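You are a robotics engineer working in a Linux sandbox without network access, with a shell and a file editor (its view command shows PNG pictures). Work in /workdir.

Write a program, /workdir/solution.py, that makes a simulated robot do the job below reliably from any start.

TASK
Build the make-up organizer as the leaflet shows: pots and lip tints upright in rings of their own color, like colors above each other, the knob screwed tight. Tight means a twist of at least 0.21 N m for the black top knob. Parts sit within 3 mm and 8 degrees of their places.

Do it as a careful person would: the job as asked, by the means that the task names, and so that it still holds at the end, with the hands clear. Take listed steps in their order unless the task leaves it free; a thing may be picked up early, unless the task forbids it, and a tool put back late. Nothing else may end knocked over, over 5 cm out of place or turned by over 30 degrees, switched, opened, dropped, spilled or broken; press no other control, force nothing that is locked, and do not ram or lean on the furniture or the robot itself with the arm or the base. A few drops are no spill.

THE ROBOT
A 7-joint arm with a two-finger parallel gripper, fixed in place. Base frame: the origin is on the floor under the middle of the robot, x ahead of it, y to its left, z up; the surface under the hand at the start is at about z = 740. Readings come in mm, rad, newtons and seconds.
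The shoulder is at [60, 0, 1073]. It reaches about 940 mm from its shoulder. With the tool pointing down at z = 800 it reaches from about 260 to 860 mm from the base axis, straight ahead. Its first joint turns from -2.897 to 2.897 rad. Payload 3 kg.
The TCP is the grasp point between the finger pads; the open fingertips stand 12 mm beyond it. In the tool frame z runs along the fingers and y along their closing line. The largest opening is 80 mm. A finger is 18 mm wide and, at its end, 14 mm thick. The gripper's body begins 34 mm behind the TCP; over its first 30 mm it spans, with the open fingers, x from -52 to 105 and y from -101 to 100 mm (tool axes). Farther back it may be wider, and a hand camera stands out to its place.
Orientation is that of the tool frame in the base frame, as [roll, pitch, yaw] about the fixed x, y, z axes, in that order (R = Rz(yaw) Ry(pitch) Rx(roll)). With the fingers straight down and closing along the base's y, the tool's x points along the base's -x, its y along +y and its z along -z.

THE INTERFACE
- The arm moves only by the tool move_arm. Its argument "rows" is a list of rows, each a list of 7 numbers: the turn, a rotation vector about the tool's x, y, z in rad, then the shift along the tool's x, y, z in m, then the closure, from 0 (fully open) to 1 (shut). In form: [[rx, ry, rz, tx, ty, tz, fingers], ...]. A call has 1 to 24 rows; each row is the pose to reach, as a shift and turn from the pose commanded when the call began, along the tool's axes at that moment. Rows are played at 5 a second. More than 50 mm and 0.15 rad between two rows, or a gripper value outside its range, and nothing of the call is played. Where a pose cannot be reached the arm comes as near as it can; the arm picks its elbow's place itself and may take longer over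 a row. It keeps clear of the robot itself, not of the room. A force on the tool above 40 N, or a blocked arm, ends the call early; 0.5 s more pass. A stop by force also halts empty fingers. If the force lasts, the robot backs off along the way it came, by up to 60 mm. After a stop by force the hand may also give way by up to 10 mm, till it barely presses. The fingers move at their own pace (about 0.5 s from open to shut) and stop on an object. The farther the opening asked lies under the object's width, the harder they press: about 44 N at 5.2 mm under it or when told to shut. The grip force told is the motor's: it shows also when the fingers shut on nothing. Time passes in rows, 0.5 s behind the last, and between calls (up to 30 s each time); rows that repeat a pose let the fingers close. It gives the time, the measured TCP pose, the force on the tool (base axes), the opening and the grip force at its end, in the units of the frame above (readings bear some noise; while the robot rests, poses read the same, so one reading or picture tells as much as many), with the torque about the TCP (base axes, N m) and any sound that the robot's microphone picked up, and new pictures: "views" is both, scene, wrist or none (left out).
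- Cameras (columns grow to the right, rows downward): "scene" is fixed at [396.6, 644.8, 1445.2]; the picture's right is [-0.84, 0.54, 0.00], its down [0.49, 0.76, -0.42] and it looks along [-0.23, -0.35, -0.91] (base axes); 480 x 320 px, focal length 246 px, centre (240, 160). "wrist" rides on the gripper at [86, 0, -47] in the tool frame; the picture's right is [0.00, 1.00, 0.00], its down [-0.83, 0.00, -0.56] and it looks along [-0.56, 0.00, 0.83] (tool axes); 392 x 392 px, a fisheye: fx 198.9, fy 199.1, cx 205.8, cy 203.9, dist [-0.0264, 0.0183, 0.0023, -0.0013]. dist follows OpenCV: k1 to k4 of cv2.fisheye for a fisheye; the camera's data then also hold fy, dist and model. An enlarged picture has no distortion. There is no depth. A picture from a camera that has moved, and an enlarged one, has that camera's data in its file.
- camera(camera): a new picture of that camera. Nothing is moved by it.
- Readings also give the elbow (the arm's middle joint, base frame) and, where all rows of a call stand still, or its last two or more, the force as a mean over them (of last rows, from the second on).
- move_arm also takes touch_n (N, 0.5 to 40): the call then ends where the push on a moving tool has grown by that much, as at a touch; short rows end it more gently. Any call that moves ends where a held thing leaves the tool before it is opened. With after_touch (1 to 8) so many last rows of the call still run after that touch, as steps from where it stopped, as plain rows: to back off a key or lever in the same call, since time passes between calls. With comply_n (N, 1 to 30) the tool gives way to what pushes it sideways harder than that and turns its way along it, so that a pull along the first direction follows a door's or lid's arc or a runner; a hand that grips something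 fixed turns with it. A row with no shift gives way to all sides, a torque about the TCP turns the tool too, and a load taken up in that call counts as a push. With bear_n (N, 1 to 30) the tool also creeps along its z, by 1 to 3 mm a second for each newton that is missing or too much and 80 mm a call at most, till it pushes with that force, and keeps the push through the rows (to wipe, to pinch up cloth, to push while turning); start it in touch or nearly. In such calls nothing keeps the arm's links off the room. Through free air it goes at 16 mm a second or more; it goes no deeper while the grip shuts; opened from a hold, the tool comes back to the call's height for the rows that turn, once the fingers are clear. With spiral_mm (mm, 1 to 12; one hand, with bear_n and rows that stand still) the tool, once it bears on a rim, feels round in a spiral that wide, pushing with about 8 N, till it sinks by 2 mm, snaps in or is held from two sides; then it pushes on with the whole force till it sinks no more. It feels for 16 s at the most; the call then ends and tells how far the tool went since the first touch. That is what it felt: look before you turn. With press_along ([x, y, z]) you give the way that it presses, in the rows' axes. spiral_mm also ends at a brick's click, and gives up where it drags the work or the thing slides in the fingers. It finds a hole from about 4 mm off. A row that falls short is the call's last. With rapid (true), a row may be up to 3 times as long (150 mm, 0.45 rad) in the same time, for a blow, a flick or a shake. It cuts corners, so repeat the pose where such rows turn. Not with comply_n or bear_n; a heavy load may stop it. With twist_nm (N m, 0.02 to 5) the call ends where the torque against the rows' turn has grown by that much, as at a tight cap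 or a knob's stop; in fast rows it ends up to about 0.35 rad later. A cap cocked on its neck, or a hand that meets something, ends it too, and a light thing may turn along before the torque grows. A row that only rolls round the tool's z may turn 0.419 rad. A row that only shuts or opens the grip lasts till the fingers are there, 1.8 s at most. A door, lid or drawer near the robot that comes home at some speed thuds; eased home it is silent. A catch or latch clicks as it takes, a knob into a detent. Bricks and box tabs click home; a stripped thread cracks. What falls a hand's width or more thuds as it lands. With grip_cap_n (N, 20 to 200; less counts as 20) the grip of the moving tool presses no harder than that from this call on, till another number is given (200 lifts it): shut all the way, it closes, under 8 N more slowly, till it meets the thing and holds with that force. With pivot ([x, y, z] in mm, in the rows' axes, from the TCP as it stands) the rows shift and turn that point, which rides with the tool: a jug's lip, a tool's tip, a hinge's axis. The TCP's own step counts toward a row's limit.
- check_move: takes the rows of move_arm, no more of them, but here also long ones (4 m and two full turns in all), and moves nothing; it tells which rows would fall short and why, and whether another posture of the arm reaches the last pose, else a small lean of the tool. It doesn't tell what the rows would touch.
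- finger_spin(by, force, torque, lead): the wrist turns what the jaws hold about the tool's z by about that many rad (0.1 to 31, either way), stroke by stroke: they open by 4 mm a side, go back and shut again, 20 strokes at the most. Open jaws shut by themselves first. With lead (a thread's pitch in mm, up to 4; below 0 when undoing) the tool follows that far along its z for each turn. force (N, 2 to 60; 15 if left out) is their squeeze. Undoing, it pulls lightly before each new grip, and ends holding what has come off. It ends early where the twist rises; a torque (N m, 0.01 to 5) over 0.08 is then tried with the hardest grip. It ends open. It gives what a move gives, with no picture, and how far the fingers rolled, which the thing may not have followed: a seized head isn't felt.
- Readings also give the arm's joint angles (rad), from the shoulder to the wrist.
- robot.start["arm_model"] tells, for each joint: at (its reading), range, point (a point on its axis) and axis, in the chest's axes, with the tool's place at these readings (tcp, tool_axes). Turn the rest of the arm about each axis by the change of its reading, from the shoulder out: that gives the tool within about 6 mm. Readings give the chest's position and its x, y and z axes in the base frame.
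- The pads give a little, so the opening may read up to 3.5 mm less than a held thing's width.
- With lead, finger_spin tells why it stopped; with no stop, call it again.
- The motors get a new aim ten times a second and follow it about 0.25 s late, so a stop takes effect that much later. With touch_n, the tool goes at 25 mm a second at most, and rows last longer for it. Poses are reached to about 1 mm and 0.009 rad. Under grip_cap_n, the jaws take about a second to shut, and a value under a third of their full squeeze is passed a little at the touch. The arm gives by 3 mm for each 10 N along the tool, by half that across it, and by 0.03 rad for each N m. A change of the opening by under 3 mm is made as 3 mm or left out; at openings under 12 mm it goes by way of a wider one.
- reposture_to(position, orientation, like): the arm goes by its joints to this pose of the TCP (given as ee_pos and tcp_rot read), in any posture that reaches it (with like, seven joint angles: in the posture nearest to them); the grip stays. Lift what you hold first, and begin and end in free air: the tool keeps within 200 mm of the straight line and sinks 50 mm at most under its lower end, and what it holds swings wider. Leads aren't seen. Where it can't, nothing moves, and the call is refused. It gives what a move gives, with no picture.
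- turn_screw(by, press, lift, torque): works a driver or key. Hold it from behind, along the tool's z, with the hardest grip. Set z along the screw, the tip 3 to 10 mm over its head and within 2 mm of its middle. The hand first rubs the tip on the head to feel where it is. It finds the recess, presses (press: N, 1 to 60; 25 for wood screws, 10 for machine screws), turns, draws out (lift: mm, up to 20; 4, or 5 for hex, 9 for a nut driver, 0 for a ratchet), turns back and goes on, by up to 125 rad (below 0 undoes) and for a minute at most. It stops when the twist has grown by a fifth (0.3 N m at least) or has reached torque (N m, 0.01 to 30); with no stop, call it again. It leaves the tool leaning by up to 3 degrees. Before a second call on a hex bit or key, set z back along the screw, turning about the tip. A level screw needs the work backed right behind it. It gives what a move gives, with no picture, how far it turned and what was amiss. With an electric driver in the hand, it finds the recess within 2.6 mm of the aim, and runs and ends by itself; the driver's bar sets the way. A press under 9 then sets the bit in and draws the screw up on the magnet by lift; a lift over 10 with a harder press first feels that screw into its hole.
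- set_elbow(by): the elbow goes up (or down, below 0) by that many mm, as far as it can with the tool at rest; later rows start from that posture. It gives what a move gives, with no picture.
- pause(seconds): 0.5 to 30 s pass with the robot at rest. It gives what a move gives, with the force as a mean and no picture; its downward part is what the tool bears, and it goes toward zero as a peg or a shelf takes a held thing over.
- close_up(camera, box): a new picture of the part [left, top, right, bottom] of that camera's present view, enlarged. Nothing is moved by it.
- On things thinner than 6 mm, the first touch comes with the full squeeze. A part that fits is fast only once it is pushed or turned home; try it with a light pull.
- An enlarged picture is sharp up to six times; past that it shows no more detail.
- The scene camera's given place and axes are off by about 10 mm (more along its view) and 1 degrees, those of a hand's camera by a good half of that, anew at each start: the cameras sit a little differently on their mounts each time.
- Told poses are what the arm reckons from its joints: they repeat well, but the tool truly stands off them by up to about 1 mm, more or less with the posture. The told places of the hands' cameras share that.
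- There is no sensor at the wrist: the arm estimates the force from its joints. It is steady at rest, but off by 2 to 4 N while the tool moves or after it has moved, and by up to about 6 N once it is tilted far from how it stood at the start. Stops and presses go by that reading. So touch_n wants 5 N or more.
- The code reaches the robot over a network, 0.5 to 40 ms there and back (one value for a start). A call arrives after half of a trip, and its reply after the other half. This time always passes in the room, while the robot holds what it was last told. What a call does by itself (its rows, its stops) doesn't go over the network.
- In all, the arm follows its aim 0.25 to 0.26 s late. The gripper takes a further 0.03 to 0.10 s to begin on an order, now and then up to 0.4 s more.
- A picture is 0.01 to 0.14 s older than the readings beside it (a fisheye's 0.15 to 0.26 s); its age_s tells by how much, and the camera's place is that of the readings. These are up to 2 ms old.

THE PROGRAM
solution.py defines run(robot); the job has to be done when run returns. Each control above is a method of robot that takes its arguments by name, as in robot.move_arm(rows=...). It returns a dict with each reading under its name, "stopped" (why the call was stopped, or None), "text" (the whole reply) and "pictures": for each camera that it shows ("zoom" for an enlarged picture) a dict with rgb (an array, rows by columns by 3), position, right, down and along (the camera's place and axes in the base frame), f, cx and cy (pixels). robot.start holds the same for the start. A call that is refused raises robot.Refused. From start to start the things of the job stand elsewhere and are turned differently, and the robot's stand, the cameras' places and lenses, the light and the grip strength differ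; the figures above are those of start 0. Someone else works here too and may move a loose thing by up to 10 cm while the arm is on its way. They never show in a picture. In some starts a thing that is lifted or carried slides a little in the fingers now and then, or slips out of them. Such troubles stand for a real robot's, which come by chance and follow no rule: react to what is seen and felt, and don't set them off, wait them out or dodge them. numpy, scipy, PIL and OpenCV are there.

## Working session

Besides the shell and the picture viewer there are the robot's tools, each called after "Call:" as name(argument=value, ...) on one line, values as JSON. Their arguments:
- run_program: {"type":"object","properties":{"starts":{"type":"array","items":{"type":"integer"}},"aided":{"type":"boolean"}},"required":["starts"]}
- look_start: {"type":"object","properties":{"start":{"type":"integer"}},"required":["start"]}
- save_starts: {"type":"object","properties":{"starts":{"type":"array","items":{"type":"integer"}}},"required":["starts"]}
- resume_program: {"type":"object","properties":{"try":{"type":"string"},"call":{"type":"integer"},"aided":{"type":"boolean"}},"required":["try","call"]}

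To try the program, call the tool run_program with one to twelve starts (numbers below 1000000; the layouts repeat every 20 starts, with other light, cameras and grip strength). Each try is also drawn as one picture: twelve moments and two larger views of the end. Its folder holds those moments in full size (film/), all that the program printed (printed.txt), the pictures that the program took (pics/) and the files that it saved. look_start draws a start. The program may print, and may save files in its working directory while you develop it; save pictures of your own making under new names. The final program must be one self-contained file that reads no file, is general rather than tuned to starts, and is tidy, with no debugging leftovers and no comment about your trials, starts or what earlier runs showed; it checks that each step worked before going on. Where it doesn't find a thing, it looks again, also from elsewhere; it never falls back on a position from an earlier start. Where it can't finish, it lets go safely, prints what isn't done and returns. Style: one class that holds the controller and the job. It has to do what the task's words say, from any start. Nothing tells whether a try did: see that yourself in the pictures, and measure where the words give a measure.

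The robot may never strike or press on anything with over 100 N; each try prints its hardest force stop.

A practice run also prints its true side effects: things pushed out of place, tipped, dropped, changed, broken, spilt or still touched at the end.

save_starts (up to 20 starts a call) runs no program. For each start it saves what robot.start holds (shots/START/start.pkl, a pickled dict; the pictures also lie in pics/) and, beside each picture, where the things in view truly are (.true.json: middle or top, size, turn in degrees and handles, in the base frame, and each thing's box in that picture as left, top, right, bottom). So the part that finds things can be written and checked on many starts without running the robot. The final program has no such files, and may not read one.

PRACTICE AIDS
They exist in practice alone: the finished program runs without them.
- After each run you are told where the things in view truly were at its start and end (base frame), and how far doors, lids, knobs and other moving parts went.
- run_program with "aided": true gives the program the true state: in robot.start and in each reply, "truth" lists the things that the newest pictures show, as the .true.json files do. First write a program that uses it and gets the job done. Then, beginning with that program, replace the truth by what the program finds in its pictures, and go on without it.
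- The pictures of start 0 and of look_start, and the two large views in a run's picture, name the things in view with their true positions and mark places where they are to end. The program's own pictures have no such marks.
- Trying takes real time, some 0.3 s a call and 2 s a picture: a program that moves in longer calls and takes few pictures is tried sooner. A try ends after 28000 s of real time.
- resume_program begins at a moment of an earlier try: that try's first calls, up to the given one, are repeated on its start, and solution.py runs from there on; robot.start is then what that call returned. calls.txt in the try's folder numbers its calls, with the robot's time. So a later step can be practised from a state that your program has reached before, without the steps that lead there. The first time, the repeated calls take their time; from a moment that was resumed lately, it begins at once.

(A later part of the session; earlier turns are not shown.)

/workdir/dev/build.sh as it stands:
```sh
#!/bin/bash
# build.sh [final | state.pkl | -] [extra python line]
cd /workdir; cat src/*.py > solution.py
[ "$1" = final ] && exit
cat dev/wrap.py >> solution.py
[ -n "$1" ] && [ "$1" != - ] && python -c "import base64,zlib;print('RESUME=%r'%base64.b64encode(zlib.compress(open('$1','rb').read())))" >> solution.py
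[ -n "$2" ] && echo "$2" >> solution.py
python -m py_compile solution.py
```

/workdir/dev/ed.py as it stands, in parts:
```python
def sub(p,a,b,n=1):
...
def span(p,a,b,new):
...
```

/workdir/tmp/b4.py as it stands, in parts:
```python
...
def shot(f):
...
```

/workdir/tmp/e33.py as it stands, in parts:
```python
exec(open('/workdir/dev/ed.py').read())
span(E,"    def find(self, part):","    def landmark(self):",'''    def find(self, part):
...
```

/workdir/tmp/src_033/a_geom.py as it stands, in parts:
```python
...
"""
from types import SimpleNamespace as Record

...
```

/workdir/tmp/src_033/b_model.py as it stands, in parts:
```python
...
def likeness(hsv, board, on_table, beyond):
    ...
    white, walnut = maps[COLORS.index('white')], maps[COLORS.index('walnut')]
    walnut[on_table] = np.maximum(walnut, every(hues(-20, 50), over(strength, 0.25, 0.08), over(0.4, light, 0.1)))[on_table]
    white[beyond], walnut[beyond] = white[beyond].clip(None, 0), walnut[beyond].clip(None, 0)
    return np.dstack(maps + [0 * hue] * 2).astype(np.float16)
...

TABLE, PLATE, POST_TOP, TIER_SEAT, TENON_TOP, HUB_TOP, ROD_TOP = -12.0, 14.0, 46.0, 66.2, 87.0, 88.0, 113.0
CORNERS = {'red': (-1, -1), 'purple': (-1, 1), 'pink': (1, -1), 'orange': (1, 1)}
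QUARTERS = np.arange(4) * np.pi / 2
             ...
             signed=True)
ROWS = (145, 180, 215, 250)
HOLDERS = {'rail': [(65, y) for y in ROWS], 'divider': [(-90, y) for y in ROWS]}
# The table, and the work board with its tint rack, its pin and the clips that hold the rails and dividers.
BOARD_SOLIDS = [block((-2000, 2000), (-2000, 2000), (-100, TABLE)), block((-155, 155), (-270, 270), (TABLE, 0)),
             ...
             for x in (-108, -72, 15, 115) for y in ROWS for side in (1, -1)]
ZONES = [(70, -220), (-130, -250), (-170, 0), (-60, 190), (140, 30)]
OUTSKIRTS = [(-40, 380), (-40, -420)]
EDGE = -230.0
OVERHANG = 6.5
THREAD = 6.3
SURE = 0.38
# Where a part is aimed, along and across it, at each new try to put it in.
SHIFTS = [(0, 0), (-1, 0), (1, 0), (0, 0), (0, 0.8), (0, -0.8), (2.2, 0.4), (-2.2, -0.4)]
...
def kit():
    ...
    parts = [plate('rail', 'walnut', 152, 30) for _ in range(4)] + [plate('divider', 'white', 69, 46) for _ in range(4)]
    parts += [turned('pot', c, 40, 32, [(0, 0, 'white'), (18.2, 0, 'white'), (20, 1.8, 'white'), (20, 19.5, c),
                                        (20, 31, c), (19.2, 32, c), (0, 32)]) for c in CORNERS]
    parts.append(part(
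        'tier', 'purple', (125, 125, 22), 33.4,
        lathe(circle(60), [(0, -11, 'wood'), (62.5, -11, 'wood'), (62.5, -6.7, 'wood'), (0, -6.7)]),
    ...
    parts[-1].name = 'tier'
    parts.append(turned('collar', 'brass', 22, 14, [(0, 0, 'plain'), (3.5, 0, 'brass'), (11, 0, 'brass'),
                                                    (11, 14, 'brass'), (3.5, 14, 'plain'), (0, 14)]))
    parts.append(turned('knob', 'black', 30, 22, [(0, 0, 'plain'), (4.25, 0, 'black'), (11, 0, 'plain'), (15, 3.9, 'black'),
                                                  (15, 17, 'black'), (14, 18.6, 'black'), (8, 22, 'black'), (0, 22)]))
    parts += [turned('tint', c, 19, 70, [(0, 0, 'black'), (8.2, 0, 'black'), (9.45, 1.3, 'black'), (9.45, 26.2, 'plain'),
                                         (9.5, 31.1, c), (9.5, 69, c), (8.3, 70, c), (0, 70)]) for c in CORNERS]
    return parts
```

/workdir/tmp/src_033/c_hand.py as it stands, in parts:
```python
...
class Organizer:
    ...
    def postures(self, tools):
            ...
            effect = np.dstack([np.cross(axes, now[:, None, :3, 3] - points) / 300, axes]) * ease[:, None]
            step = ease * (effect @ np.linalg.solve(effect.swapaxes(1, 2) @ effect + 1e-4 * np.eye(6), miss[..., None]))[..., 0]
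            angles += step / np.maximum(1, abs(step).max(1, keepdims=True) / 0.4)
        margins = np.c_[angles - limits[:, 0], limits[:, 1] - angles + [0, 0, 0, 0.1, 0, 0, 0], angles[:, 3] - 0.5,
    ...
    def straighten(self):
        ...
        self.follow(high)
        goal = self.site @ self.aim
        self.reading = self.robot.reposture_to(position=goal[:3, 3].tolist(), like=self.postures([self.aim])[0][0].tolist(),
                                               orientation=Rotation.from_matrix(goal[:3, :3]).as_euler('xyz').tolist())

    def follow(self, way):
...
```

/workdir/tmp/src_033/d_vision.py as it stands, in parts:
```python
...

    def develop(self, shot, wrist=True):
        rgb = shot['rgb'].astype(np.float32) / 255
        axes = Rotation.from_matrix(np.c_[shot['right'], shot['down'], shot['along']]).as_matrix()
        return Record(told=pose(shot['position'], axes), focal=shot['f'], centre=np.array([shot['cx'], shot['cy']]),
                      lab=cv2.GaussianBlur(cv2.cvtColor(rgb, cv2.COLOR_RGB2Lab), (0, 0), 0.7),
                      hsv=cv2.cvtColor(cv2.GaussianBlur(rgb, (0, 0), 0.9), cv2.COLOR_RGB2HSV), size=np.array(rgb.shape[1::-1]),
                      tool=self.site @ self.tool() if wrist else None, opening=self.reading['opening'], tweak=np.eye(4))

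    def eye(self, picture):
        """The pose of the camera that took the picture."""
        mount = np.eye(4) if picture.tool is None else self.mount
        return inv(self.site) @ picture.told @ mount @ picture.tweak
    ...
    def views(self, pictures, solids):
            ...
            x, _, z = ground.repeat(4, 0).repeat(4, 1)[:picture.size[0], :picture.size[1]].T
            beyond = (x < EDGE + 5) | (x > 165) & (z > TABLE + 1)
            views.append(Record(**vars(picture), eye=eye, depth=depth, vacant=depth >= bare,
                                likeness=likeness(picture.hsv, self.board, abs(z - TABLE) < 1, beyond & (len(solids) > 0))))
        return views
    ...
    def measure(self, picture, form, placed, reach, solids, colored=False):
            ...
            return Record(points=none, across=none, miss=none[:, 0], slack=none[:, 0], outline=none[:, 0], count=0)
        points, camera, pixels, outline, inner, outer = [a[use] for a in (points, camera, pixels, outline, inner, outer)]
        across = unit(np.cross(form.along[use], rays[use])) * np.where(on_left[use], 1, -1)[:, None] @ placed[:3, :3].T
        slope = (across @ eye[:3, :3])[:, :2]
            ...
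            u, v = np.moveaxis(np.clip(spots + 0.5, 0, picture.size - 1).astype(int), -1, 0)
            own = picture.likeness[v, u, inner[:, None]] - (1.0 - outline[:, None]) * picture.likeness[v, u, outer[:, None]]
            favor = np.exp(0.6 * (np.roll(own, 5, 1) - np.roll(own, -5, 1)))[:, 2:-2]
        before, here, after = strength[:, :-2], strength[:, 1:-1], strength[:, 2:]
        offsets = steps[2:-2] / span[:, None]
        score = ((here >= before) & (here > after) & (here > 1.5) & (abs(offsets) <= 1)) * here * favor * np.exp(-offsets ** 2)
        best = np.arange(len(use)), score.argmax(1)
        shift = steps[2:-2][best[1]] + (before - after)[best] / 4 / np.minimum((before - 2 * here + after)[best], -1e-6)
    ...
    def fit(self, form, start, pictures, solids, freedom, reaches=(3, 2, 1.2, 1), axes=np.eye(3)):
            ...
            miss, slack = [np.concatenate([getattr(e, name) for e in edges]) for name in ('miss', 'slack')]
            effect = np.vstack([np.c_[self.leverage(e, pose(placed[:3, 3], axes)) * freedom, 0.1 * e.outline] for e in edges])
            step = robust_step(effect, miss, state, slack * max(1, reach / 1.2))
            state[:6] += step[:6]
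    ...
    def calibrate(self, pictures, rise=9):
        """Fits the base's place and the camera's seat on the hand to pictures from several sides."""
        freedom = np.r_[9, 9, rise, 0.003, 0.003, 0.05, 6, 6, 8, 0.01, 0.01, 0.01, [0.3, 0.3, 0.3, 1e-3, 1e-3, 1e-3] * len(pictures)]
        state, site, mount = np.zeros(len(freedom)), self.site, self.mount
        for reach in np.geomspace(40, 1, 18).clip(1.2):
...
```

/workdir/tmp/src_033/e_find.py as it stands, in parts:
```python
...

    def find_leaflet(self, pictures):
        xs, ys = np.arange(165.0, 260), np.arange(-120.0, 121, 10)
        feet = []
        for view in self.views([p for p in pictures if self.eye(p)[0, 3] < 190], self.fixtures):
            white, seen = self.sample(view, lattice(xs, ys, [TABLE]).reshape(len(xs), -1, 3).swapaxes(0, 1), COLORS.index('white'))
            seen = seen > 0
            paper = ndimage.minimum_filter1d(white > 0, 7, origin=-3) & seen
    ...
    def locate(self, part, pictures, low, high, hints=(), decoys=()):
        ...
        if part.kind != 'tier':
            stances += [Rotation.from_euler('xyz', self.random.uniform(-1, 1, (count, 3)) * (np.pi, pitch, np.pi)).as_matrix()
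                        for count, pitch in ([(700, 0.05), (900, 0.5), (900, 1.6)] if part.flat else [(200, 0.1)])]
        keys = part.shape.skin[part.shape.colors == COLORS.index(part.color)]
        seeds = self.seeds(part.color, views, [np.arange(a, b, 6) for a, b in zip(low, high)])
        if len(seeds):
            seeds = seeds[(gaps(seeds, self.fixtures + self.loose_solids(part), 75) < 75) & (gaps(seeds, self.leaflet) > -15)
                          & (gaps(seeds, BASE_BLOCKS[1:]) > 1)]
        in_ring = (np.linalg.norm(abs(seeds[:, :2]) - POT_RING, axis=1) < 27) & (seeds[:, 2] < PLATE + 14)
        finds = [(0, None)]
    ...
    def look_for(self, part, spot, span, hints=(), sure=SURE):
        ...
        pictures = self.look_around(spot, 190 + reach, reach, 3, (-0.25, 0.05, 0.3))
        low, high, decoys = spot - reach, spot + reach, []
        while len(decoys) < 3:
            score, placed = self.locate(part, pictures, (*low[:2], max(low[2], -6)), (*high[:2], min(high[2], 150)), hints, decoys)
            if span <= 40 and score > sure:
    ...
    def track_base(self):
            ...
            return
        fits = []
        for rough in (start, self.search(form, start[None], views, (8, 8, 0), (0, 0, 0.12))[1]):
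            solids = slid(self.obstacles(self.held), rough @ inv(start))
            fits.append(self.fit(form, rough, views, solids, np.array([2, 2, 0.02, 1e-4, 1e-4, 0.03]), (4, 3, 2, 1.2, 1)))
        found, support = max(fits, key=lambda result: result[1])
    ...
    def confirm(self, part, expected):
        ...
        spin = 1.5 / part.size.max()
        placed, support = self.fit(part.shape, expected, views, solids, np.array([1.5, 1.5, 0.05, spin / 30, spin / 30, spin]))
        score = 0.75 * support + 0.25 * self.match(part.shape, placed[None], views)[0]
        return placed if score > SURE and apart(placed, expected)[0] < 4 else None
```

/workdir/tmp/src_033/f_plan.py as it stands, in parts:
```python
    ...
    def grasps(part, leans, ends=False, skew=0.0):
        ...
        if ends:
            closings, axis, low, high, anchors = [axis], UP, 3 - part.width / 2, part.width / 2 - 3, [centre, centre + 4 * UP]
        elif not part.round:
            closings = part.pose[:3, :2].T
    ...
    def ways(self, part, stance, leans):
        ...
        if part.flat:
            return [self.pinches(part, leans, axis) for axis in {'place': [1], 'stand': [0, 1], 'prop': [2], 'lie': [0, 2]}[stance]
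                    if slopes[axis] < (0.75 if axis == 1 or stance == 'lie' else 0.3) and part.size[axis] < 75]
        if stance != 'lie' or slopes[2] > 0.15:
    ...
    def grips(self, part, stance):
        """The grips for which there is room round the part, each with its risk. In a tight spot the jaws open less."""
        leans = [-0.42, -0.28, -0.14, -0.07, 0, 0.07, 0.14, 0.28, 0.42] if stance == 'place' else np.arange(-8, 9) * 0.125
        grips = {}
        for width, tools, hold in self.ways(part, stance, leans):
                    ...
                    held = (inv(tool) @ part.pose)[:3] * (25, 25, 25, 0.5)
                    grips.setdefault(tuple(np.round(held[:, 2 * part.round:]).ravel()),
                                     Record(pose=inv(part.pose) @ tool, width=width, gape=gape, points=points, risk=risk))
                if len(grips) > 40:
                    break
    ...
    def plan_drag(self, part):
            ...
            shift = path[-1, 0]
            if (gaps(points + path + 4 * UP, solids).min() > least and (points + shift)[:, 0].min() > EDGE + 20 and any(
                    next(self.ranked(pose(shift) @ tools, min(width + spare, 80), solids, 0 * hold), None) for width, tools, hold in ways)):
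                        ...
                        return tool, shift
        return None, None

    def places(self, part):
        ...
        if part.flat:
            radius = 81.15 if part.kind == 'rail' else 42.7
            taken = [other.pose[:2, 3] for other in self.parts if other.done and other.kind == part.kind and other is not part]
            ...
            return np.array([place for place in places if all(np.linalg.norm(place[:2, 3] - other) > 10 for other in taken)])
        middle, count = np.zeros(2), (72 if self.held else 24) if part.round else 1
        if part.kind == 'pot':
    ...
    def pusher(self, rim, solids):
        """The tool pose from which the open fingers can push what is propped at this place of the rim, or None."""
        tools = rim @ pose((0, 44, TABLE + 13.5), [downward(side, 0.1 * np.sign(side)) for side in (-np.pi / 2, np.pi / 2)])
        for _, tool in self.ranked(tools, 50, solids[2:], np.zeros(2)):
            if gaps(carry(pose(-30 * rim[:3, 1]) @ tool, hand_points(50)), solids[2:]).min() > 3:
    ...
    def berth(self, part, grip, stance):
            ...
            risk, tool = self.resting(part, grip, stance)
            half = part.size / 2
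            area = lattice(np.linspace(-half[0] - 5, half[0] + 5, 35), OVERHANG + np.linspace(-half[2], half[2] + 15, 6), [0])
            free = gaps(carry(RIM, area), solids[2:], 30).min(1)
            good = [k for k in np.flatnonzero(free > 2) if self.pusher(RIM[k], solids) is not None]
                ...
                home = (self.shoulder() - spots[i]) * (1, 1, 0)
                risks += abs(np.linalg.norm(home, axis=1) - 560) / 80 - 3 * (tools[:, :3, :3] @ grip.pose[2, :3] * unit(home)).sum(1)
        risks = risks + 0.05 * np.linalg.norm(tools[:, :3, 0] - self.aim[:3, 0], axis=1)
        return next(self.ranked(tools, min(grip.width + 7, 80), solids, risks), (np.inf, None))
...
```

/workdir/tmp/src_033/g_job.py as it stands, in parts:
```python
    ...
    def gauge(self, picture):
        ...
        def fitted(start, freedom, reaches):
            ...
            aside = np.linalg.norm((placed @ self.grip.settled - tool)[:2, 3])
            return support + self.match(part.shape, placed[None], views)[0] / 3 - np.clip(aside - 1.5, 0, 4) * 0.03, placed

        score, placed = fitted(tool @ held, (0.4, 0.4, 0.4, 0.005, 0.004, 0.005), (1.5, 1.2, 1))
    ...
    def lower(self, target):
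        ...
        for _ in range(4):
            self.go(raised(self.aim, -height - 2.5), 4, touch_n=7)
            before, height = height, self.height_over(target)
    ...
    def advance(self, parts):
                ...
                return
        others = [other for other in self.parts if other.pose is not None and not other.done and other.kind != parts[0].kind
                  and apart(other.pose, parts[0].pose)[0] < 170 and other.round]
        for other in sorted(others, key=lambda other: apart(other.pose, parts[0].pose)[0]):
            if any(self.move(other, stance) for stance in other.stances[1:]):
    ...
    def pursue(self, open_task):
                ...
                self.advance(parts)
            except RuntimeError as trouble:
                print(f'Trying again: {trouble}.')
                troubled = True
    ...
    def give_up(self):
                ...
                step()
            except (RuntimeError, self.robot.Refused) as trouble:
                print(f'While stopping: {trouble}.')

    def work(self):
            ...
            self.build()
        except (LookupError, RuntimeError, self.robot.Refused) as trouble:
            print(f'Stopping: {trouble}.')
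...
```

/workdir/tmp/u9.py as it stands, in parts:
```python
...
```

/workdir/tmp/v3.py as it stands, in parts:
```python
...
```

```bash
cd /workdir && python - <<'E'
exec(open('/workdir/dev/ed.py').read())
# ---- model
sub(B,"""    walnut[on_table] = np.maximum(walnut, every(hues(-20, 50), over(strength, 0.25, 0.08), over(0.4, light, 0.1)))[on_table]
""","""    brown = every(hues(-20, 50), over(strength, 0.25, 0.08), over(0.4, light, 0.1))
    walnut[on_table] = np.maximum(walnut, brown)[on_table]
""")
span(B,"    parts.append(turned('collar'","    return parts","""    parts.append(turned('collar', 'brass', 22, 14, [
        (0, 0, 'plain'), (3.5, 0, 'brass'), (11, 0, 'brass'), (11, 14, 'brass'), (3.5, 14, 'plain'), (0, 14)]))
    parts.append(turned('knob', 'black', 30, 22, [
        (0, 0, 'plain'), (4.25, 0, 'black'), (11, 0, 'plain'), (15, 3.9, 'black'), (15, 17, 'black'),
        (14, 18.6, 'black'), (8, 22, 'black'), (0, 22)]))
    parts += [turned('tint', c, 19, 70, [
        (0, 0, 'black'), (8.2, 0, 'black'), (9.45, 1.3, 'black'), (9.45, 26.2, 'plain'), (9.5, 31.1, c),
        (9.5, 69, c), (8.3, 70, c), (0, 70)]) for c in CORNERS]
""")
sub(B,"""    parts += [turned('pot', c, 40, 32, [(0, 0, 'white'), (18.2, 0, 'white'), (20, 1.8, 'white'), (20, 19.5, c),
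                                        (20, 31, c), (19.2, 32, c), (0, 32)]) for c in CORNERS]
""","""    parts += [turned('pot', c, 40, 32, [
        (0, 0, 'white'), (18.2, 0, 'white'), (20, 1.8, 'white'), (20, 19.5, c), (20, 31, c), (19.2, 32, c),
        (0, 32)]) for c in CORNERS]
""")
sub(B,"""ROWS = (145, 180, 215, 250)
HOLDERS""","""ROWS = (145, 180, 215, 250)
# The middles of the slots in which the rails and dividers are supplied.
HOLDERS""")
sub(B,"""ZONES = [""","""# Where the hand camera looks for parts: on and round the board, then farther out.
ZONES = [""")
sub(B,"""EDGE = -230.0
OVERHANG = 6.5
THREAD = 6.3
SURE = 0.38
""","""EDGE = -230.0  # the table's near edge
OVERHANG = 6.5  # how far past the board's rim the middle of a propped part lies
THREAD = 6.3  # how far the knob goes down as it is screwed on
SURE = 0.38  # the score from which a find is believed
""")
sub(B,"""TABLE, PLATE, POST_TOP""","""# Heights over the board.
TABLE, PLATE, POST_TOP""")
sub(B,"""CORNERS = {""","""# The corner of the base, and of the tier, in which each color has its ring.
CORNERS = {""")
# ---- hand
sub(C,"""            step = ease * (effect @ np.linalg.solve(effect.swapaxes(1, 2) @ effect + 1e-4 * np.eye(6), miss[..., None]))[..., 0]
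""","""            damped = effect.swapaxes(1, 2) @ effect + 1e-4 * np.eye(6)
            step = ease * (effect @ np.linalg.solve(damped, miss[..., None]))[..., 0]
""")
sub(C,"""        goal = self.site @ self.aim
        self.reading = self.robot.reposture_to(position=goal[:3, 3].tolist(), like=self.postures([self.aim])[0][0].tolist(),
                                               orientation=Rotation.from_matrix(goal[:3, :3]).as_euler('xyz').tolist())
""","""        goal, like = self.site @ self.aim, self.postures([self.aim])[0][0]
        orientation = Rotation.from_matrix(goal[:3, :3]).as_euler('xyz')
        with suppress(self.robot.Refused):
            self.reading = self.robot.reposture_to(position=goal[:3, 3].tolist(), orientation=orientation.tolist(),
                                                   like=like.tolist())
""")
sub(A,"from types import","from contextlib import suppress\nfrom types import")
# ---- vision
span(D,"    def develop","    def eye",'''    def develop(self, shot, wrist=True):
        """A picture in the color spaces that are used, with what is known of its camera."""
        rgb = shot['rgb'].astype(np.float32) / 255
        axes = Rotation.from_matrix(np.c_[shot['right'], shot['down'], shot['along']]).as_matrix()
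        return Record(lab=cv2.GaussianBlur(cv2.cvtColor(rgb, cv2.COLOR_RGB2Lab), (0, 0), 0.7),
                      hsv=cv2.cvtColor(cv2.GaussianBlur(rgb, (0, 0), 0.9), cv2.COLOR_RGB2HSV),
                      size=np.array(rgb.shape[1::-1]), focal=shot['f'], centre=np.array([shot['cx'], shot['cy']]),
                      told=pose(shot['position'], axes), tweak=np.eye(4),
                      tool=self.site @ self.tool() if wrist else None, opening=self.reading['opening'])

''')
sub(D,"""            beyond = (x < EDGE + 5) | (x > 165) & (z > TABLE + 1)
""","""            beyond = ((x < EDGE + 5) | (x > 165) & (z > TABLE + 1)) & (len(solids) > 0)
""")
sub(D,"abs(z - TABLE) < 1, beyond & (len(solids) > 0))))","abs(z - TABLE) < 1, beyond)))")
sub(D,"""        points, camera, pixels, outline, inner, outer = [a[use] for a in (points, camera, pixels, outline, inner, outer)]
""","""        points, camera, pixels = points[use], camera[use], pixels[use]
        outline, inner, outer = outline[use], inner[use], outer[use]
""")
sub(D,"""            own = picture.likeness[v, u, inner[:, None]] - (1.0 - outline[:, None]) * picture.likeness[v, u, outer[:, None]]
""","""            own, other = [picture.likeness[v, u, color[:, None]].astype(float) for color in (inner, outer)]
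            own -= other * ~outline[:, None]
""")
sub(D,"""        score = ((here >= before) & (here > after) & (here > 1.5) & (abs(offsets) <= 1)) * here * favor * np.exp(-offsets ** 2)
""","""        peaks = (here >= before) & (here > after) & (here > 1.5) & (abs(offsets) <= 1)
        score = peaks * here * favor * np.exp(-offsets ** 2)
""")
sub(D,"""            effect = np.vstack([np.c_[self.leverage(e, pose(placed[:3, 3], axes)) * freedom, 0.1 * e.outline] for e in edges])
""","""            frame = pose(placed[:3, 3], axes)
            effect = np.vstack([np.c_[self.leverage(e, frame) * freedom, 0.1 * e.outline] for e in edges])
""")
sub(D,"""        freedom = np.r_[9, 9, rise, 0.003, 0.003, 0.05, 6, 6, 8, 0.01, 0.01, 0.01, [0.3, 0.3, 0.3, 1e-3, 1e-3, 1e-3] * len(pictures)]
""","""        freedom = np.r_[(9, 9, rise, 0.003, 0.003, 0.05), (6, 6, 8, 0.01, 0.01, 0.01),
                        (0.3, 0.3, 0.3, 1e-3, 1e-3, 1e-3) * len(pictures)]
""")
# ---- find
sub(E,"""    def find_leaflet(self, pictures):
        xs, ys = np.arange(165.0, 260), np.arange(-120.0, 121, 10)
        feet = []
""",'''    def find_leaflet(self, pictures):
        """Finds the line on which the leaflet stands, so that the hand can keep clear of it."""
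        xs, ys = np.arange(165.0, 260), np.arange(-120.0, 121, 10)
        strips = lattice(xs, ys, [TABLE]).reshape(len(xs), -1, 3).swapaxes(0, 1)
        feet = []
''')
sub(E,"self.sample(view, lattice(xs, ys, [TABLE]).reshape(len(xs), -1, 3).swapaxes(0, 1), COLORS.index('white'))","self.sample(view, strips, COLORS.index('white'))")
sub(E,"""            stances += [Rotation.from_euler('xyz', self.random.uniform(-1, 1, (count, 3)) * (np.pi, pitch, np.pi)).as_matrix()
                        for count, pitch in ([(700, 0.05), (900, 0.5), (900, 1.6)] if part.flat else [(200, 0.1)])]
""","""            for count, pitch in [(700, 0.05), (900, 0.5), (900, 1.6)] if part.flat else [(200, 0.1)]:
                angles = self.random.uniform(-1, 1, (count, 3)) * (np.pi, pitch, np.pi)
                stances.append(Rotation.from_euler('xyz', angles).as_matrix())
""")
sub(E,"""            seeds = seeds[(gaps(seeds, self.fixtures + self.loose_solids(part), 75) < 75) & (gaps(seeds, self.leaflet) > -15)
                          & (gaps(seeds, BASE_BLOCKS[1:]) > 1)]
""","""            seeds = seeds[(gaps(seeds, self.fixtures + self.loose_solids(part), 75) < 75)
                          & (gaps(seeds, self.leaflet) > -15) & (gaps(seeds, BASE_BLOCKS[1:]) > 1)]
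""")
sub(E,"""        low, high, decoys = spot - reach, spot + reach, []
""","""        low, high = (spot - reach).clip((-np.inf, -np.inf, -6)), (spot + reach).clip(None, (np.inf, np.inf, 150))
        decoys = []
""")
sub(E,"self.locate(part, pictures, (*low[:2], max(low[2], -6)), (*high[:2], min(high[2], 150)), hints, decoys)","self.locate(part, pictures, low, high, hints, decoys)")
sub(E,"""        fits = []
        for rough""","""        fits, freedom = [], np.array([2, 2, 0.02, 1e-4, 1e-4, 0.03])
        for rough""")
sub(E,"solids, np.array([2, 2, 0.02, 1e-4, 1e-4, 0.03]), (4, 3, 2, 1.2, 1)))","solids, freedom, (4, 3, 2, 1.2, 1)))")
sub(E,"""        placed, support = self.fit(part.shape, expected, views, solids, np.array([1.5, 1.5, 0.05, spin / 30, spin / 30, spin]))
""","""        freedom = np.array([1.5, 1.5, 0.05, spin / 30, spin / 30, spin])
        placed, support = self.fit(part.shape, expected, views, solids, freedom)
""")
# ---- plan
sub(F,"""            closings, axis, low, high, anchors = [axis], UP, 3 - part.width / 2, part.width / 2 - 3, [centre, centre + 4 * UP]
""","""            closings, axis, anchors = [axis], UP, [centre, centre + 4 * UP]
            low, high = 3 - part.width / 2, part.width / 2 - 3
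""")
sub(F,"""            return [self.pinches(part, leans, axis) for axis in {'place': [1], 'stand': [0, 1], 'prop': [2], 'lie': [0, 2]}[stance]
""","""            axes = {'place': [1], 'stand': [0, 1], 'prop': [2], 'lie': [0, 2]}[stance]
            return [self.pinches(part, leans, axis) for axis in axes
""")
sub(F,"""        leans = [-0.42, -0.28, -0.14, -0.07, 0, 0.07, 0.14, 0.28, 0.42] if stance == 'place' else np.arange(-8, 9) * 0.125
""","""        leans = np.array([-6, -4, -2, -1, 0, 1, 2, 4, 6]) * 0.07 if stance == 'place' else np.arange(-8, 9) * 0.125
""")
sub(F,"""                    grips.setdefault(tuple(np.round(held[:, 2 * part.round:]).ravel()),
                                     Record(pose=inv(part.pose) @ tool, width=width, gape=gape, points=points, risk=risk))
""","""                    grip = Record(pose=inv(part.pose) @ tool, width=width, gape=gape, points=points, risk=risk)
                    grips.setdefault(tuple(np.round(held[:, 2 * part.round:]).ravel()), grip)
""")
span(F,"            if (gaps(points + path + 4 * UP","        return None, None","""            if gaps(points + path + 4 * UP, solids).min() <= least or (points + shift)[:, 0].min() <= EDGE + 20:
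                continue
            if any(next(self.ranked(pose(shift) @ tools, min(width + spare, 80), solids, 0 * hold), None)
                   for width, tools, hold in ways):
                for tool in presses:
                    room = gaps(carry(tool, fingers) + path * (1 + 5 / length), solids).min()
                    if room > 1 and self.reachable(tool, pose(shift) @ tool):
                        return tool, shift
""")
span(F,"            radius = 81.15 if","        middle, count =","""            radius, angle = (81.15, np.pi / 2) if part.kind == 'rail' else (42.7, 0)
            first = pose((radius, 0, part.level), yaw(angle)) @ FLIPS
            places = np.vstack([self.base @ pose(rotation=yaw(side)) @ first for side in QUARTERS])
            for other in self.parts:
                if other.done and other.kind == part.kind and other is not part:
                    places = places[np.linalg.norm(places[:, :2, 3] - other.pose[:2, 3], axis=1) > 10]
            return places
""")
sub(F,"""        tools = rim @ pose((0, 44, TABLE + 13.5), [downward(side, 0.1 * np.sign(side)) for side in (-np.pi / 2, np.pi / 2)])
""","""        tools = rim @ pose((0, 44, TABLE + 13.5), [downward(side * np.pi / 2, side * 0.1) for side in (-1, 1)])
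""")
sub(F,"""            half = part.size / 2
            area = lattice(np.linspace(-half[0] - 5, half[0] + 5, 35), OVERHANG + np.linspace(-half[2], half[2] + 15, 6), [0])
""","""            along, _, out = part.size / 2
            area = lattice(np.linspace(-along - 5, along + 5, 35), OVERHANG + np.linspace(-out, out + 15, 6), [0])
""")
sub(F,"""                risks += abs(np.linalg.norm(home, axis=1) - 560) / 80 - 3 * (tools[:, :3, :3] @ grip.pose[2, :3] * unit(home)).sum(1)
""","""                homeward = (tools[:, :3, :3] @ grip.pose[2, :3] * unit(home)).sum(1)
                risks += abs(np.linalg.norm(home, axis=1) - 560) / 80 - 3 * homeward
""")
# ---- job
sub(G,"""            return support + self.match(part.shape, placed[None], views)[0] / 3 - np.clip(aside - 1.5, 0, 4) * 0.03, placed
""","""            looks = self.match(part.shape, placed[None], views)[0]
            return support + looks / 3 - np.clip(aside - 1.5, 0, 4) * 0.03, placed
""")
sub(G,"""        others = [other for other in self.parts if other.pose is not None and not other.done and other.kind != parts[0].kind
                  and apart(other.pose, parts[0].pose)[0] < 170 and other.round]
""","""        others = [other for other in self.parts if other.round and not other.done and other.kind != parts[0].kind
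                  and other.pose is not None and apart(other.pose, parts[0].pose)[0] < 170]
""")
sub(G,"self.go(raised(self.aim, -height - 2.5), 4, touch_n=7)","self.go(raised(self.aim, -height - 2.5), 3, touch_n=7)")
sub(G,"            except RuntimeError as trouble:\n                print(f'Trying","            except (RuntimeError, ValueError, self.robot.Refused) as trouble:\n                print(f'Trying")
sub(G,"except (LookupError, RuntimeError, self.robot.Refused) as trouble:","except (LookupError, RuntimeError, ValueError, self.robot.Refused) as trouble:")
sub(G,"            except (RuntimeError, self.robot.Refused) as trouble:\n                print(f'While","            except (RuntimeError, ValueError, self.robot.Refused) as trouble:\n                print(f'While")
E
awk 'length>120{print FILENAME":"FNR": "$0}' src/*.py; python tmp/v3.py | tail -5; python tmp/v2.py | tail -8 | cut -c1-100; python tmp/u9.py
```

```text
lie (np.float64(20.650844965984525), 22, 34, array([[  0.91,   0.41,   0.11, 122.34],
       [  0.4 ,  -0.91,   0.05,  94.17],
       [  0.12,   0.  ,  -0.99,  20.69],
       [  0.  ,   0.  ,   0.  ,   1.  ]])) 0.9177215099334717
upend None 0.12282156944274902
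prop (np.float64(17.204216032882044), (np.float64(10.732952764421071), array([[ -1.  ,   0.  ,  -0. 
       [  0.  ,   1.  ,   0.  , 276.5 ],
       [  0.  ,   0.  ,  -1.  ,  14.25],
       [  0.  ,   0.  ,   0.  ,   1.  ]])))
lie (np.float64(17.204216032882044), (np.float64(8.150759152469194), array([[ -1.  ,   0.  ,  -0.  ,
       [  0.  ,   1.  ,   0.  , 450.  ],
       [  0.  ,   0.  ,  -1.  ,   2.25],
       [  0.  ,   0.  ,   0.  ,   1.  ]])))
import 89 MB 1 s
pictures 22 194 MB 1 s
leaflet 300 MB 3 s
holders 416 MB 22 s
tier 0.60 416 MB 29 s
brass collar 0.76 416 MB 39 s
place 416 MB 41 s
stand 416 MB 42 s
prop 416 MB 42 s
lie 416 MB 42 s
```

```bash
cd /workdir && cp -r src tmp/src_034 && dev/build.sh - "TROUBLES=10; WALL=16000; LIMIT=1500"
```

```text
(no output)
```

Call:
run_program(starts=[140,144,149,151,157,148], aided=true)

```text
start 140: the program ran to its end; ended at 1073 s after 524 calls; force stops 0; side effects: none; picture: runs/034_start140/film.png
truly, at the start (base frame, mm): long side rail middle [297.0, 651.0, 767.0], turned 45.0 degrees; white divider middle [187.0, 541.0, 775.0], turned 45.0 degrees; long side rail middle [322.0, 626.0, 767.0], turned 45.0 degrees; white divider middle [212.0, 516.0, 775.0], turned 45.0 degrees; long side rail middle [346.0, 601.0, 767.0], turned 45.0 degrees; white divider middle [237.0, 491.0, 775.0], turned 45.0 degrees; long side rail middle [371.0, 576.0, 767.0], turned 45.0 degrees; white divider middle [262.0, 467.0, 775.0], turned 45.0 degrees; red blush pot middle [557.0, 105.0, 756.0], turned 75.0 degrees; pink blush pot middle [447.0, 242.0, 768.0], turned -45.0 degrees; orange blush pot middle [646.0, 209.0, 756.0], turned -149.0 degrees; purple blush pot middle [535.0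, 278.0, 768.0], turned 11.0 degrees; round upper tier middle [620.0, 352.0, 763.0], turned 45.0 degrees; brass collar middle [518.0, 518.0, 759.0], turned -127.0 degrees; red lip tint middle [404.0, 199.0, 775.0], turned 6.0 degrees; pink lip tint middle [345.0, 207.0, 749.0], turned -45.0 degrees
truly, at the end (base frame, mm): long side rail middle [485.0, 370.0, 781.0], turned -135.0 degrees; white divider middle [398.0, 458.0, 789.0], turned -45.0 degrees; long side rail middle [371.0, 370.0, 781.0], turned -45.0 degrees; white divider middle [397.0, 397.0, 789.0], turned -135.0 degrees; long side rail middle [486.0, 484.0, 781.0], turned -45.0 degrees; white divider middle [459.0, 397.0, 789.0], turned -45.0 degrees; long side rail middle [371.0, 485.0, 781.0], turned 45.0 degrees; white divider middle [458.0, 459.0, 789.0], turned 45.0 degrees; red blush pot middle [428.0, 369.0, 782.0], turned 74.0 degrees; pink blush pot middle [488.0, 428.0, 782.0], turned -45.0 degrees; orange blush pot middle [428.0, 488.0, 782.0], turned -75.0 degrees; purple blush pot middle [369.0, 427.0, 782.0], turned 26.0 degrees; round upper tier middle [428.0, 428.0, 829.0], turned -45.0 degrees; brass collar middle [428.0, 427.0, 847.0], turned -128.0 degrees; red lip tint middle [429.0, 382.0, 857.0], turned -75.0 degrees; pink lip tint middle [473.0, 427.0, 857.0], turned -117.0 degrees
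The organizer is built.
calls 524 sim 1073s wall 1716s in calls 1325s; missed 0 slid 2 fail 0

start 144: the program ran to its end; ended at 1120 s after 529 calls; force stops 0; side effects: none; picture: runs/034_start144/film.png
truly, at the start (base frame, mm): long side rail middle [720.0, 150.0, 767.0], turned 0.0 degrees; white divider middle [565.0, 150.0, 775.0], turned 0.0 degrees; long side rail middle [720.0, 115.0, 767.0], turned 0.0 degrees; white divider middle [565.0, 115.0, 775.0], turned 0.0 degrees; long side rail middle [720.0, 80.0, 767.0], turned 0.0 degrees; white divider middle [565.0, 80.0, 775.0], turned 0.0 degrees; long side rail middle [720.0, 45.0, 767.0], turned 0.0 degrees; white divider middle [565.0, 45.0, 775.0], turned 0.0 degrees; red blush pot middle [679.0, -408.0, 756.0], turned 32.0 degrees; pink blush pot middle [480.0, -260.0, 756.0], turned -91.0 degrees; orange blush pot middle [522.0, -414.0, 756.0], turned -11.0 degrees; purple blush pot middle [615.0, -245.0, 768.0], turned -90.0 degrees; round upper tier middle [737.0, -290.0, 763.0], turned 0.0 degrees; red lip tint middle [530.0, -229.0, 787.0], turned 56.0 degrees; pink lip tint middle [526.0, -290.0, 787.0], turned 123.0 degrees; orange lip tint middle [479.0, -57.0, 775.0], turned 14.0 degrees
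truly, at the end (base frame, mm): long side rail middle [654.0, -181.0, 781.0], turned -180.0 degrees; white divider middle [696.0, -100.0, 789.0], turned 0.0 degrees; long side rail middle [574.0, -101.0, 781.0], turned -90.0 degrees; white divider middle [655.0, -57.0, 789.0], turned -90.0 degrees; long side rail middle [655.0, -19.0, 781.0], turned -180.0 degrees; white divider middle [655.0, -144.0, 789.0], turned 90.0 degrees; long side rail middle [736.0, -100.0, 781.0], turned -90.0 degrees; white divider middle [612.0, -100.0, 789.0], turned 0.0 degrees; red blush pot middle [613.0, -141.0, 782.0], turned 152.0 degrees; pink blush pot middle [698.0, -142.0, 782.0], turned 28.0 degrees; orange blush pot middle [697.0, -57.0, 782.0], turned -12.0 degrees; purple blush pot middle [613.0, -57.0, 782.0], turned -180.0 degrees; round upper tier middle [655.0, -100.0, 829.0], turned -90.0 degrees; brass collar middle [655.0, -100.0, 847.0], turned -7.0 degrees; red lip tint middle [623.0, -131.0, 857.0], turned 51.0 degrees; pink lip tint middle [687.0, -132.0, 857.0], turned 88.0 degrees
Trying again: the orange pot slipped out of the fingers.
The organizer is built.
calls 529 sim 1120s wall 1759s in calls 1403s; missed 0 slid 3 fail 0

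start 149: the program ran to its end; ended at 1102 s after 514 calls; force stops 0; side effects: none; picture: runs/034_start149/film.png
truly, at the start (base frame, mm): long side rail middle [297.0, 651.0, 767.0], turned 45.0 degrees; white divider middle [187.0, 541.0, 775.0], turned 45.0 degrees; long side rail middle [322.0, 626.0, 767.0], turned 45.0 degrees; white divider middle [212.0, 516.0, 775.0], turned 45.0 degrees; long side rail middle [346.0, 601.0, 767.0], turned 45.0 degrees; white divider middle [237.0, 491.0, 775.0], turned 45.0 degrees; long side rail middle [371.0, 576.0, 767.0], turned 45.0 degrees; white divider middle [262.0, 467.0, 775.0], turned 45.0 degrees; red blush pot middle [678.0, 260.0, 756.0], turned -53.0 degrees; pink blush pot middle [447.0, 242.0, 768.0], turned -45.0 degrees; orange blush pot middle [540.0, 181.0, 768.0], turned -78.0 degrees; purple blush pot middle [502.0, 308.0, 768.0], turned 122.0 degrees; round upper tier middle [620.0, 352.0, 763.0], turned 45.0 degrees; brass collar middle [496.0, 570.0, 759.0], turned 133.0 degrees; red lip tint middle [235.0, 371.0, 775.0], turned 79.0 degrees; pink lip tint middle [408.0, 202.0, 775.0], turned -26.0 degrees
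truly, at the end (base frame, mm): long side rail middle [371.0, 370.0, 781.0], turned 135.0 degrees; white divider middle [397.0, 459.0, 789.0], turned 135.0 degrees; long side rail middle [484.0, 370.0, 781.0], turned 45.0 degrees; white divider middle [397.0, 398.0, 789.0], turned -135.0 degrees; long side rail middle [485.0, 485.0, 781.0], turned -45.0 degrees; white divider middle [458.0, 398.0, 789.0], turned -45.0 degrees; long side rail middle [370.0, 485.0, 781.0], turned 45.0 degrees; white divider middle [457.0, 458.0, 789.0], turned 45.0 degrees; red blush pot middle [428.0, 369.0, 782.0], turned 67.0 degrees; pink blush pot middle [488.0, 428.0, 782.0], turned -45.0 degrees; orange blush pot middle [427.0, 488.0, 782.0], turned 12.0 degrees; purple blush pot middle [368.0, 429.0, 782.0], turned 151.0 degrees; round upper tier middle [428.0, 429.0, 829.0], turned -45.0 degrees; brass collar middle [427.0, 428.0, 847.0], turned 15.0 degrees; red lip tint middle [427.0, 384.0, 857.0], turned 113.0 degrees; pink lip tint middle [473.0, 429.0, 857.0], turned -16.0 degrees
The organizer is built.
calls 514 sim 1102s wall 1742s in calls 1346s; missed 1 slid 3 fail 0

start 151: the program ran to its end; ended at 1212 s after 573 calls; force stops 0; side effects: none; picture: runs/034_start151/film.png
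truly, at the start (base frame, mm): long side rail middle [297.0, 580.0, 767.0], turned 45.0 degrees; white divider middle [187.0, 470.0, 775.0], turned 45.0 degrees; long side rail middle [322.0, 555.0, 767.0], turned 45.0 degrees; white divider middle [212.0, 445.0, 775.0], turned 45.0 degrees; long side rail middle [346.0, 530.0, 767.0], turned 45.0 degrees; white divider middle [237.0, 421.0, 775.0], turned 45.0 degrees; long side rail middle [371.0, 506.0, 767.0], turned 45.0 degrees; white divider middle [262.0, 396.0, 775.0], turned 45.0 degrees; red blush pot middle [591.0, 112.0, 762.0], turned 129.0 degrees; pink blush pot middle [396.0, 133.0, 756.0], turned -3.0 degrees; orange blush pot middle [477.0, 28.0, 760.0], turned 136.0 degrees; purple blush pot middle [502.0, 226.0, 768.0], turned -45.0 degrees; round upper tier middle [635.0, 266.0, 763.0], turned -90.0 degrees; brass collar middle [502.0, 527.0, 750.0], turned 135.0 degrees; red lip tint middle [332.0, 215.0, 775.0], turned 24.0 degrees; pink lip tint middle [385.0, 209.0, 787.0], turned -45.0 degrees
truly, at the end (base frame, mm): long side rail middle [369.0, 300.0, 781.0], turned -45.0 degrees; white divider middle [397.0, 387.0, 789.0], turned 135.0 degrees; long side rail middle [484.0, 299.0, 781.0], turned 45.0 degrees; white divider middle [457.0, 387.0, 789.0], turned 45.0 degrees; long side rail middle [484.0, 414.0, 781.0], turned -45.0 degrees; white divider middle [397.0, 327.0, 789.0], turned -135.0 degrees; long side rail middle [370.0, 414.0, 781.0], turned 45.0 degrees; white divider middle [457.0, 327.0, 789.0], turned -45.0 degrees; red blush pot middle [427.0, 298.0, 782.0], turned -96.0 degrees; pink blush pot middle [487.0, 357.0, 782.0], turned 86.0 degrees; orange blush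 pot middle [427.0, 416.0, 782.0], turned 81.0 degrees; purple blush pot middle [368.0, 357.0, 782.0], turned -105.0 degrees; round upper tier middle [427.0, 357.0, 829.0], turned -45.0 degrees; brass collar middle [426.0, 356.0, 847.0], turned -54.0 degrees; red lip tint middle [427.0, 312.0, 857.0], turned -41.0 degrees; pink lip tint middle [472.0, 357.0, 857.0], turned -46.0 degrees
The organizer is built.
calls 573 sim 1212s wall 1865s in calls 1441s; missed 0 slid 0 fail 0

start 157: the program ran to its end; ended at 1190 s after 543 calls; force stops 0; side effects: none; picture: runs/034_start157/film.png
truly, at the start (base frame, mm): long side rail middle [368.0, 721.0, 767.0], turned 45.0 degrees; white divider middle [258.0, 612.0, 775.0], turned 45.0 degrees; long side rail middle [392.0, 697.0, 767.0], turned 45.0 degrees; white divider middle [283.0, 587.0, 775.0], turned 45.0 degrees; long side rail middle [417.0, 672.0, 767.0], turned 45.0 degrees; white divider middle [308.0, 562.0, 775.0], turned 45.0 degrees; long side rail middle [442.0, 647.0, 767.0], turned 45.0 degrees; white divider middle [332.0, 537.0, 775.0], turned 45.0 degrees; red blush pot middle [735.0, 325.0, 756.0], turned -55.0 degrees; pink blush pot middle [407.0, 334.0, 756.0], turned -129.0 degrees; orange blush pot middle [637.0, 257.0, 768.0], turned 60.0 degrees; purple blush pot middle [474.0, 261.0, 756.0], turned -110.0 degrees; round upper tier middle [691.0, 422.0, 763.0], turned 45.0 degrees; brass collar middle [621.0, 587.0, 759.0], turned 3.0 degrees; red lip tint middle [267.0, 476.0, 775.0], turned 164.0 degrees; pink lip tint middle [323.0, 428.0, 775.0], turned 77.0 degrees
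truly, at the end (base frame, mm): long side rail middle [556.0, 441.0, 781.0], turned 45.0 degrees; white divider middle [469.0, 529.0, 789.0], turned 135.0 degrees; long side rail middle [556.0, 556.0, 781.0], turned 135.0 degrees; white divider middle [469.0, 469.0, 789.0], turned -135.0 degrees; long side rail middle [442.0, 440.0, 781.0], turned 135.0 degrees; white divider middle [529.0, 528.0, 789.0], turned 45.0 degrees; long side rail middle [442.0, 555.0, 781.0], turned 45.0 degrees; white divider middle [529.0, 468.0, 789.0], turned -45.0 degrees; red blush pot middle [500.0, 439.0, 782.0], turned -100.0 degrees; pink blush pot middle [559.0, 498.0, 782.0], turned 21.0 degrees; orange blush pot middle [499.0, 558.0, 782.0], turned 61.0 degrees; purple blush pot middle [441.0, 498.0, 782.0], turned -170.0 degrees; round upper tier middle [498.0, 499.0, 829.0], turned -45.0 degrees; brass collar middle [499.0, 498.0, 847.0], turned -37.0 degrees; red lip tint middle [499.0, 453.0, 857.0], turned 67.0 degrees; pink lip tint middle [543.0, 499.0, 857.0], turned 75.0 degrees
The organizer is built.
calls 543 sim 1190s wall 1777s in calls 1413s; missed 0 slid 0 fail 0

start 148: the program ran to its end; ended at 1507 s after 724 calls; force stops 0; side effects: none; picture: runs/034_start148/film.png
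truly, at the start (base frame, mm): long side rail middle [226.0, 721.0, 767.0], turned 45.0 degrees; white divider middle [117.0, 612.0, 775.0], turned 45.0 degrees; long side rail middle [251.0, 697.0, 767.0], turned 45.0 degrees; white divider middle [141.0, 587.0, 775.0], turned 45.0 degrees; long side rail middle [276.0, 672.0, 767.0], turned 45.0 degrees; white divider middle [166.0, 562.0, 775.0], turned 45.0 degrees; long side rail middle [301.0, 647.0, 767.0], turned 45.0 degrees; white divider middle [191.0, 537.0, 775.0], turned 45.0 degrees; red blush pot middle [563.0, 269.0, 756.0], turned 173.0 degrees; pink blush pot middle [376.0, 313.0, 768.0], turned -45.0 degrees; orange blush pot middle [470.0, 194.0, 756.0], turned 12.0 degrees; purple blush pot middle [431.0, 368.0, 768.0], turned -45.0 degrees; round upper tier middle [549.0, 422.0, 763.0], turned 45.0 degrees; brass collar middle [445.0, 609.0, 759.0], turned -148.0 degrees; red lip tint middle [293.0, 315.0, 775.0], turned 162.0 degrees; pink lip tint middle [351.0, 262.0, 775.0], turned -114.0 degrees
truly, at the end (base frame, mm): long side rail middle [299.0, 556.0, 781.0], turned 45.0 degrees; white divider middle [328.0, 528.0, 789.0], turned -45.0 degrees; long side rail middle [415.0, 556.0, 781.0], turned -45.0 degrees; white divider middle [388.0, 530.0, 789.0], turned -135.0 degrees; long side rail middle [300.0, 441.0, 781.0], turned -45.0 degrees; white divider middle [388.0, 468.0, 789.0], turned 135.0 degrees; long side rail middle [415.0, 441.0, 781.0], turned 45.0 degrees; white divider middle [326.0, 468.0, 789.0], turned 45.0 degrees; pink blush pot middle [417.0, 499.0, 782.0], turned -75.0 degrees; orange blush pot middle [357.0, 559.0, 782.0], turned 60.0 degrees; purple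 blush pot middle [298.0, 499.0, 782.0], turned 166.0 degrees; round upper tier middle [357.0, 498.0, 829.0], turned -45.0 degrees; brass collar middle [358.0, 498.0, 847.0], turned -143.0 degrees; red lip tint middle [357.0, 453.0, 857.0], turned 64.0 degrees; pink lip tint middle [401.0, 498.0, 857.0], turned -94.0 degrees; orange lip tint middle [358.0, 543.0, 857.0], turned -141.0 degrees
Trying again: the black knob is not where it was.
Trying again: the walnut rail slipped out of the fingers.
Trying again: the red tint slipped out of the fingers.
The organizer is built.
calls 724 sim 1507s wall 2167s in calls 1726s; missed 2 slid 1 fail 1
```

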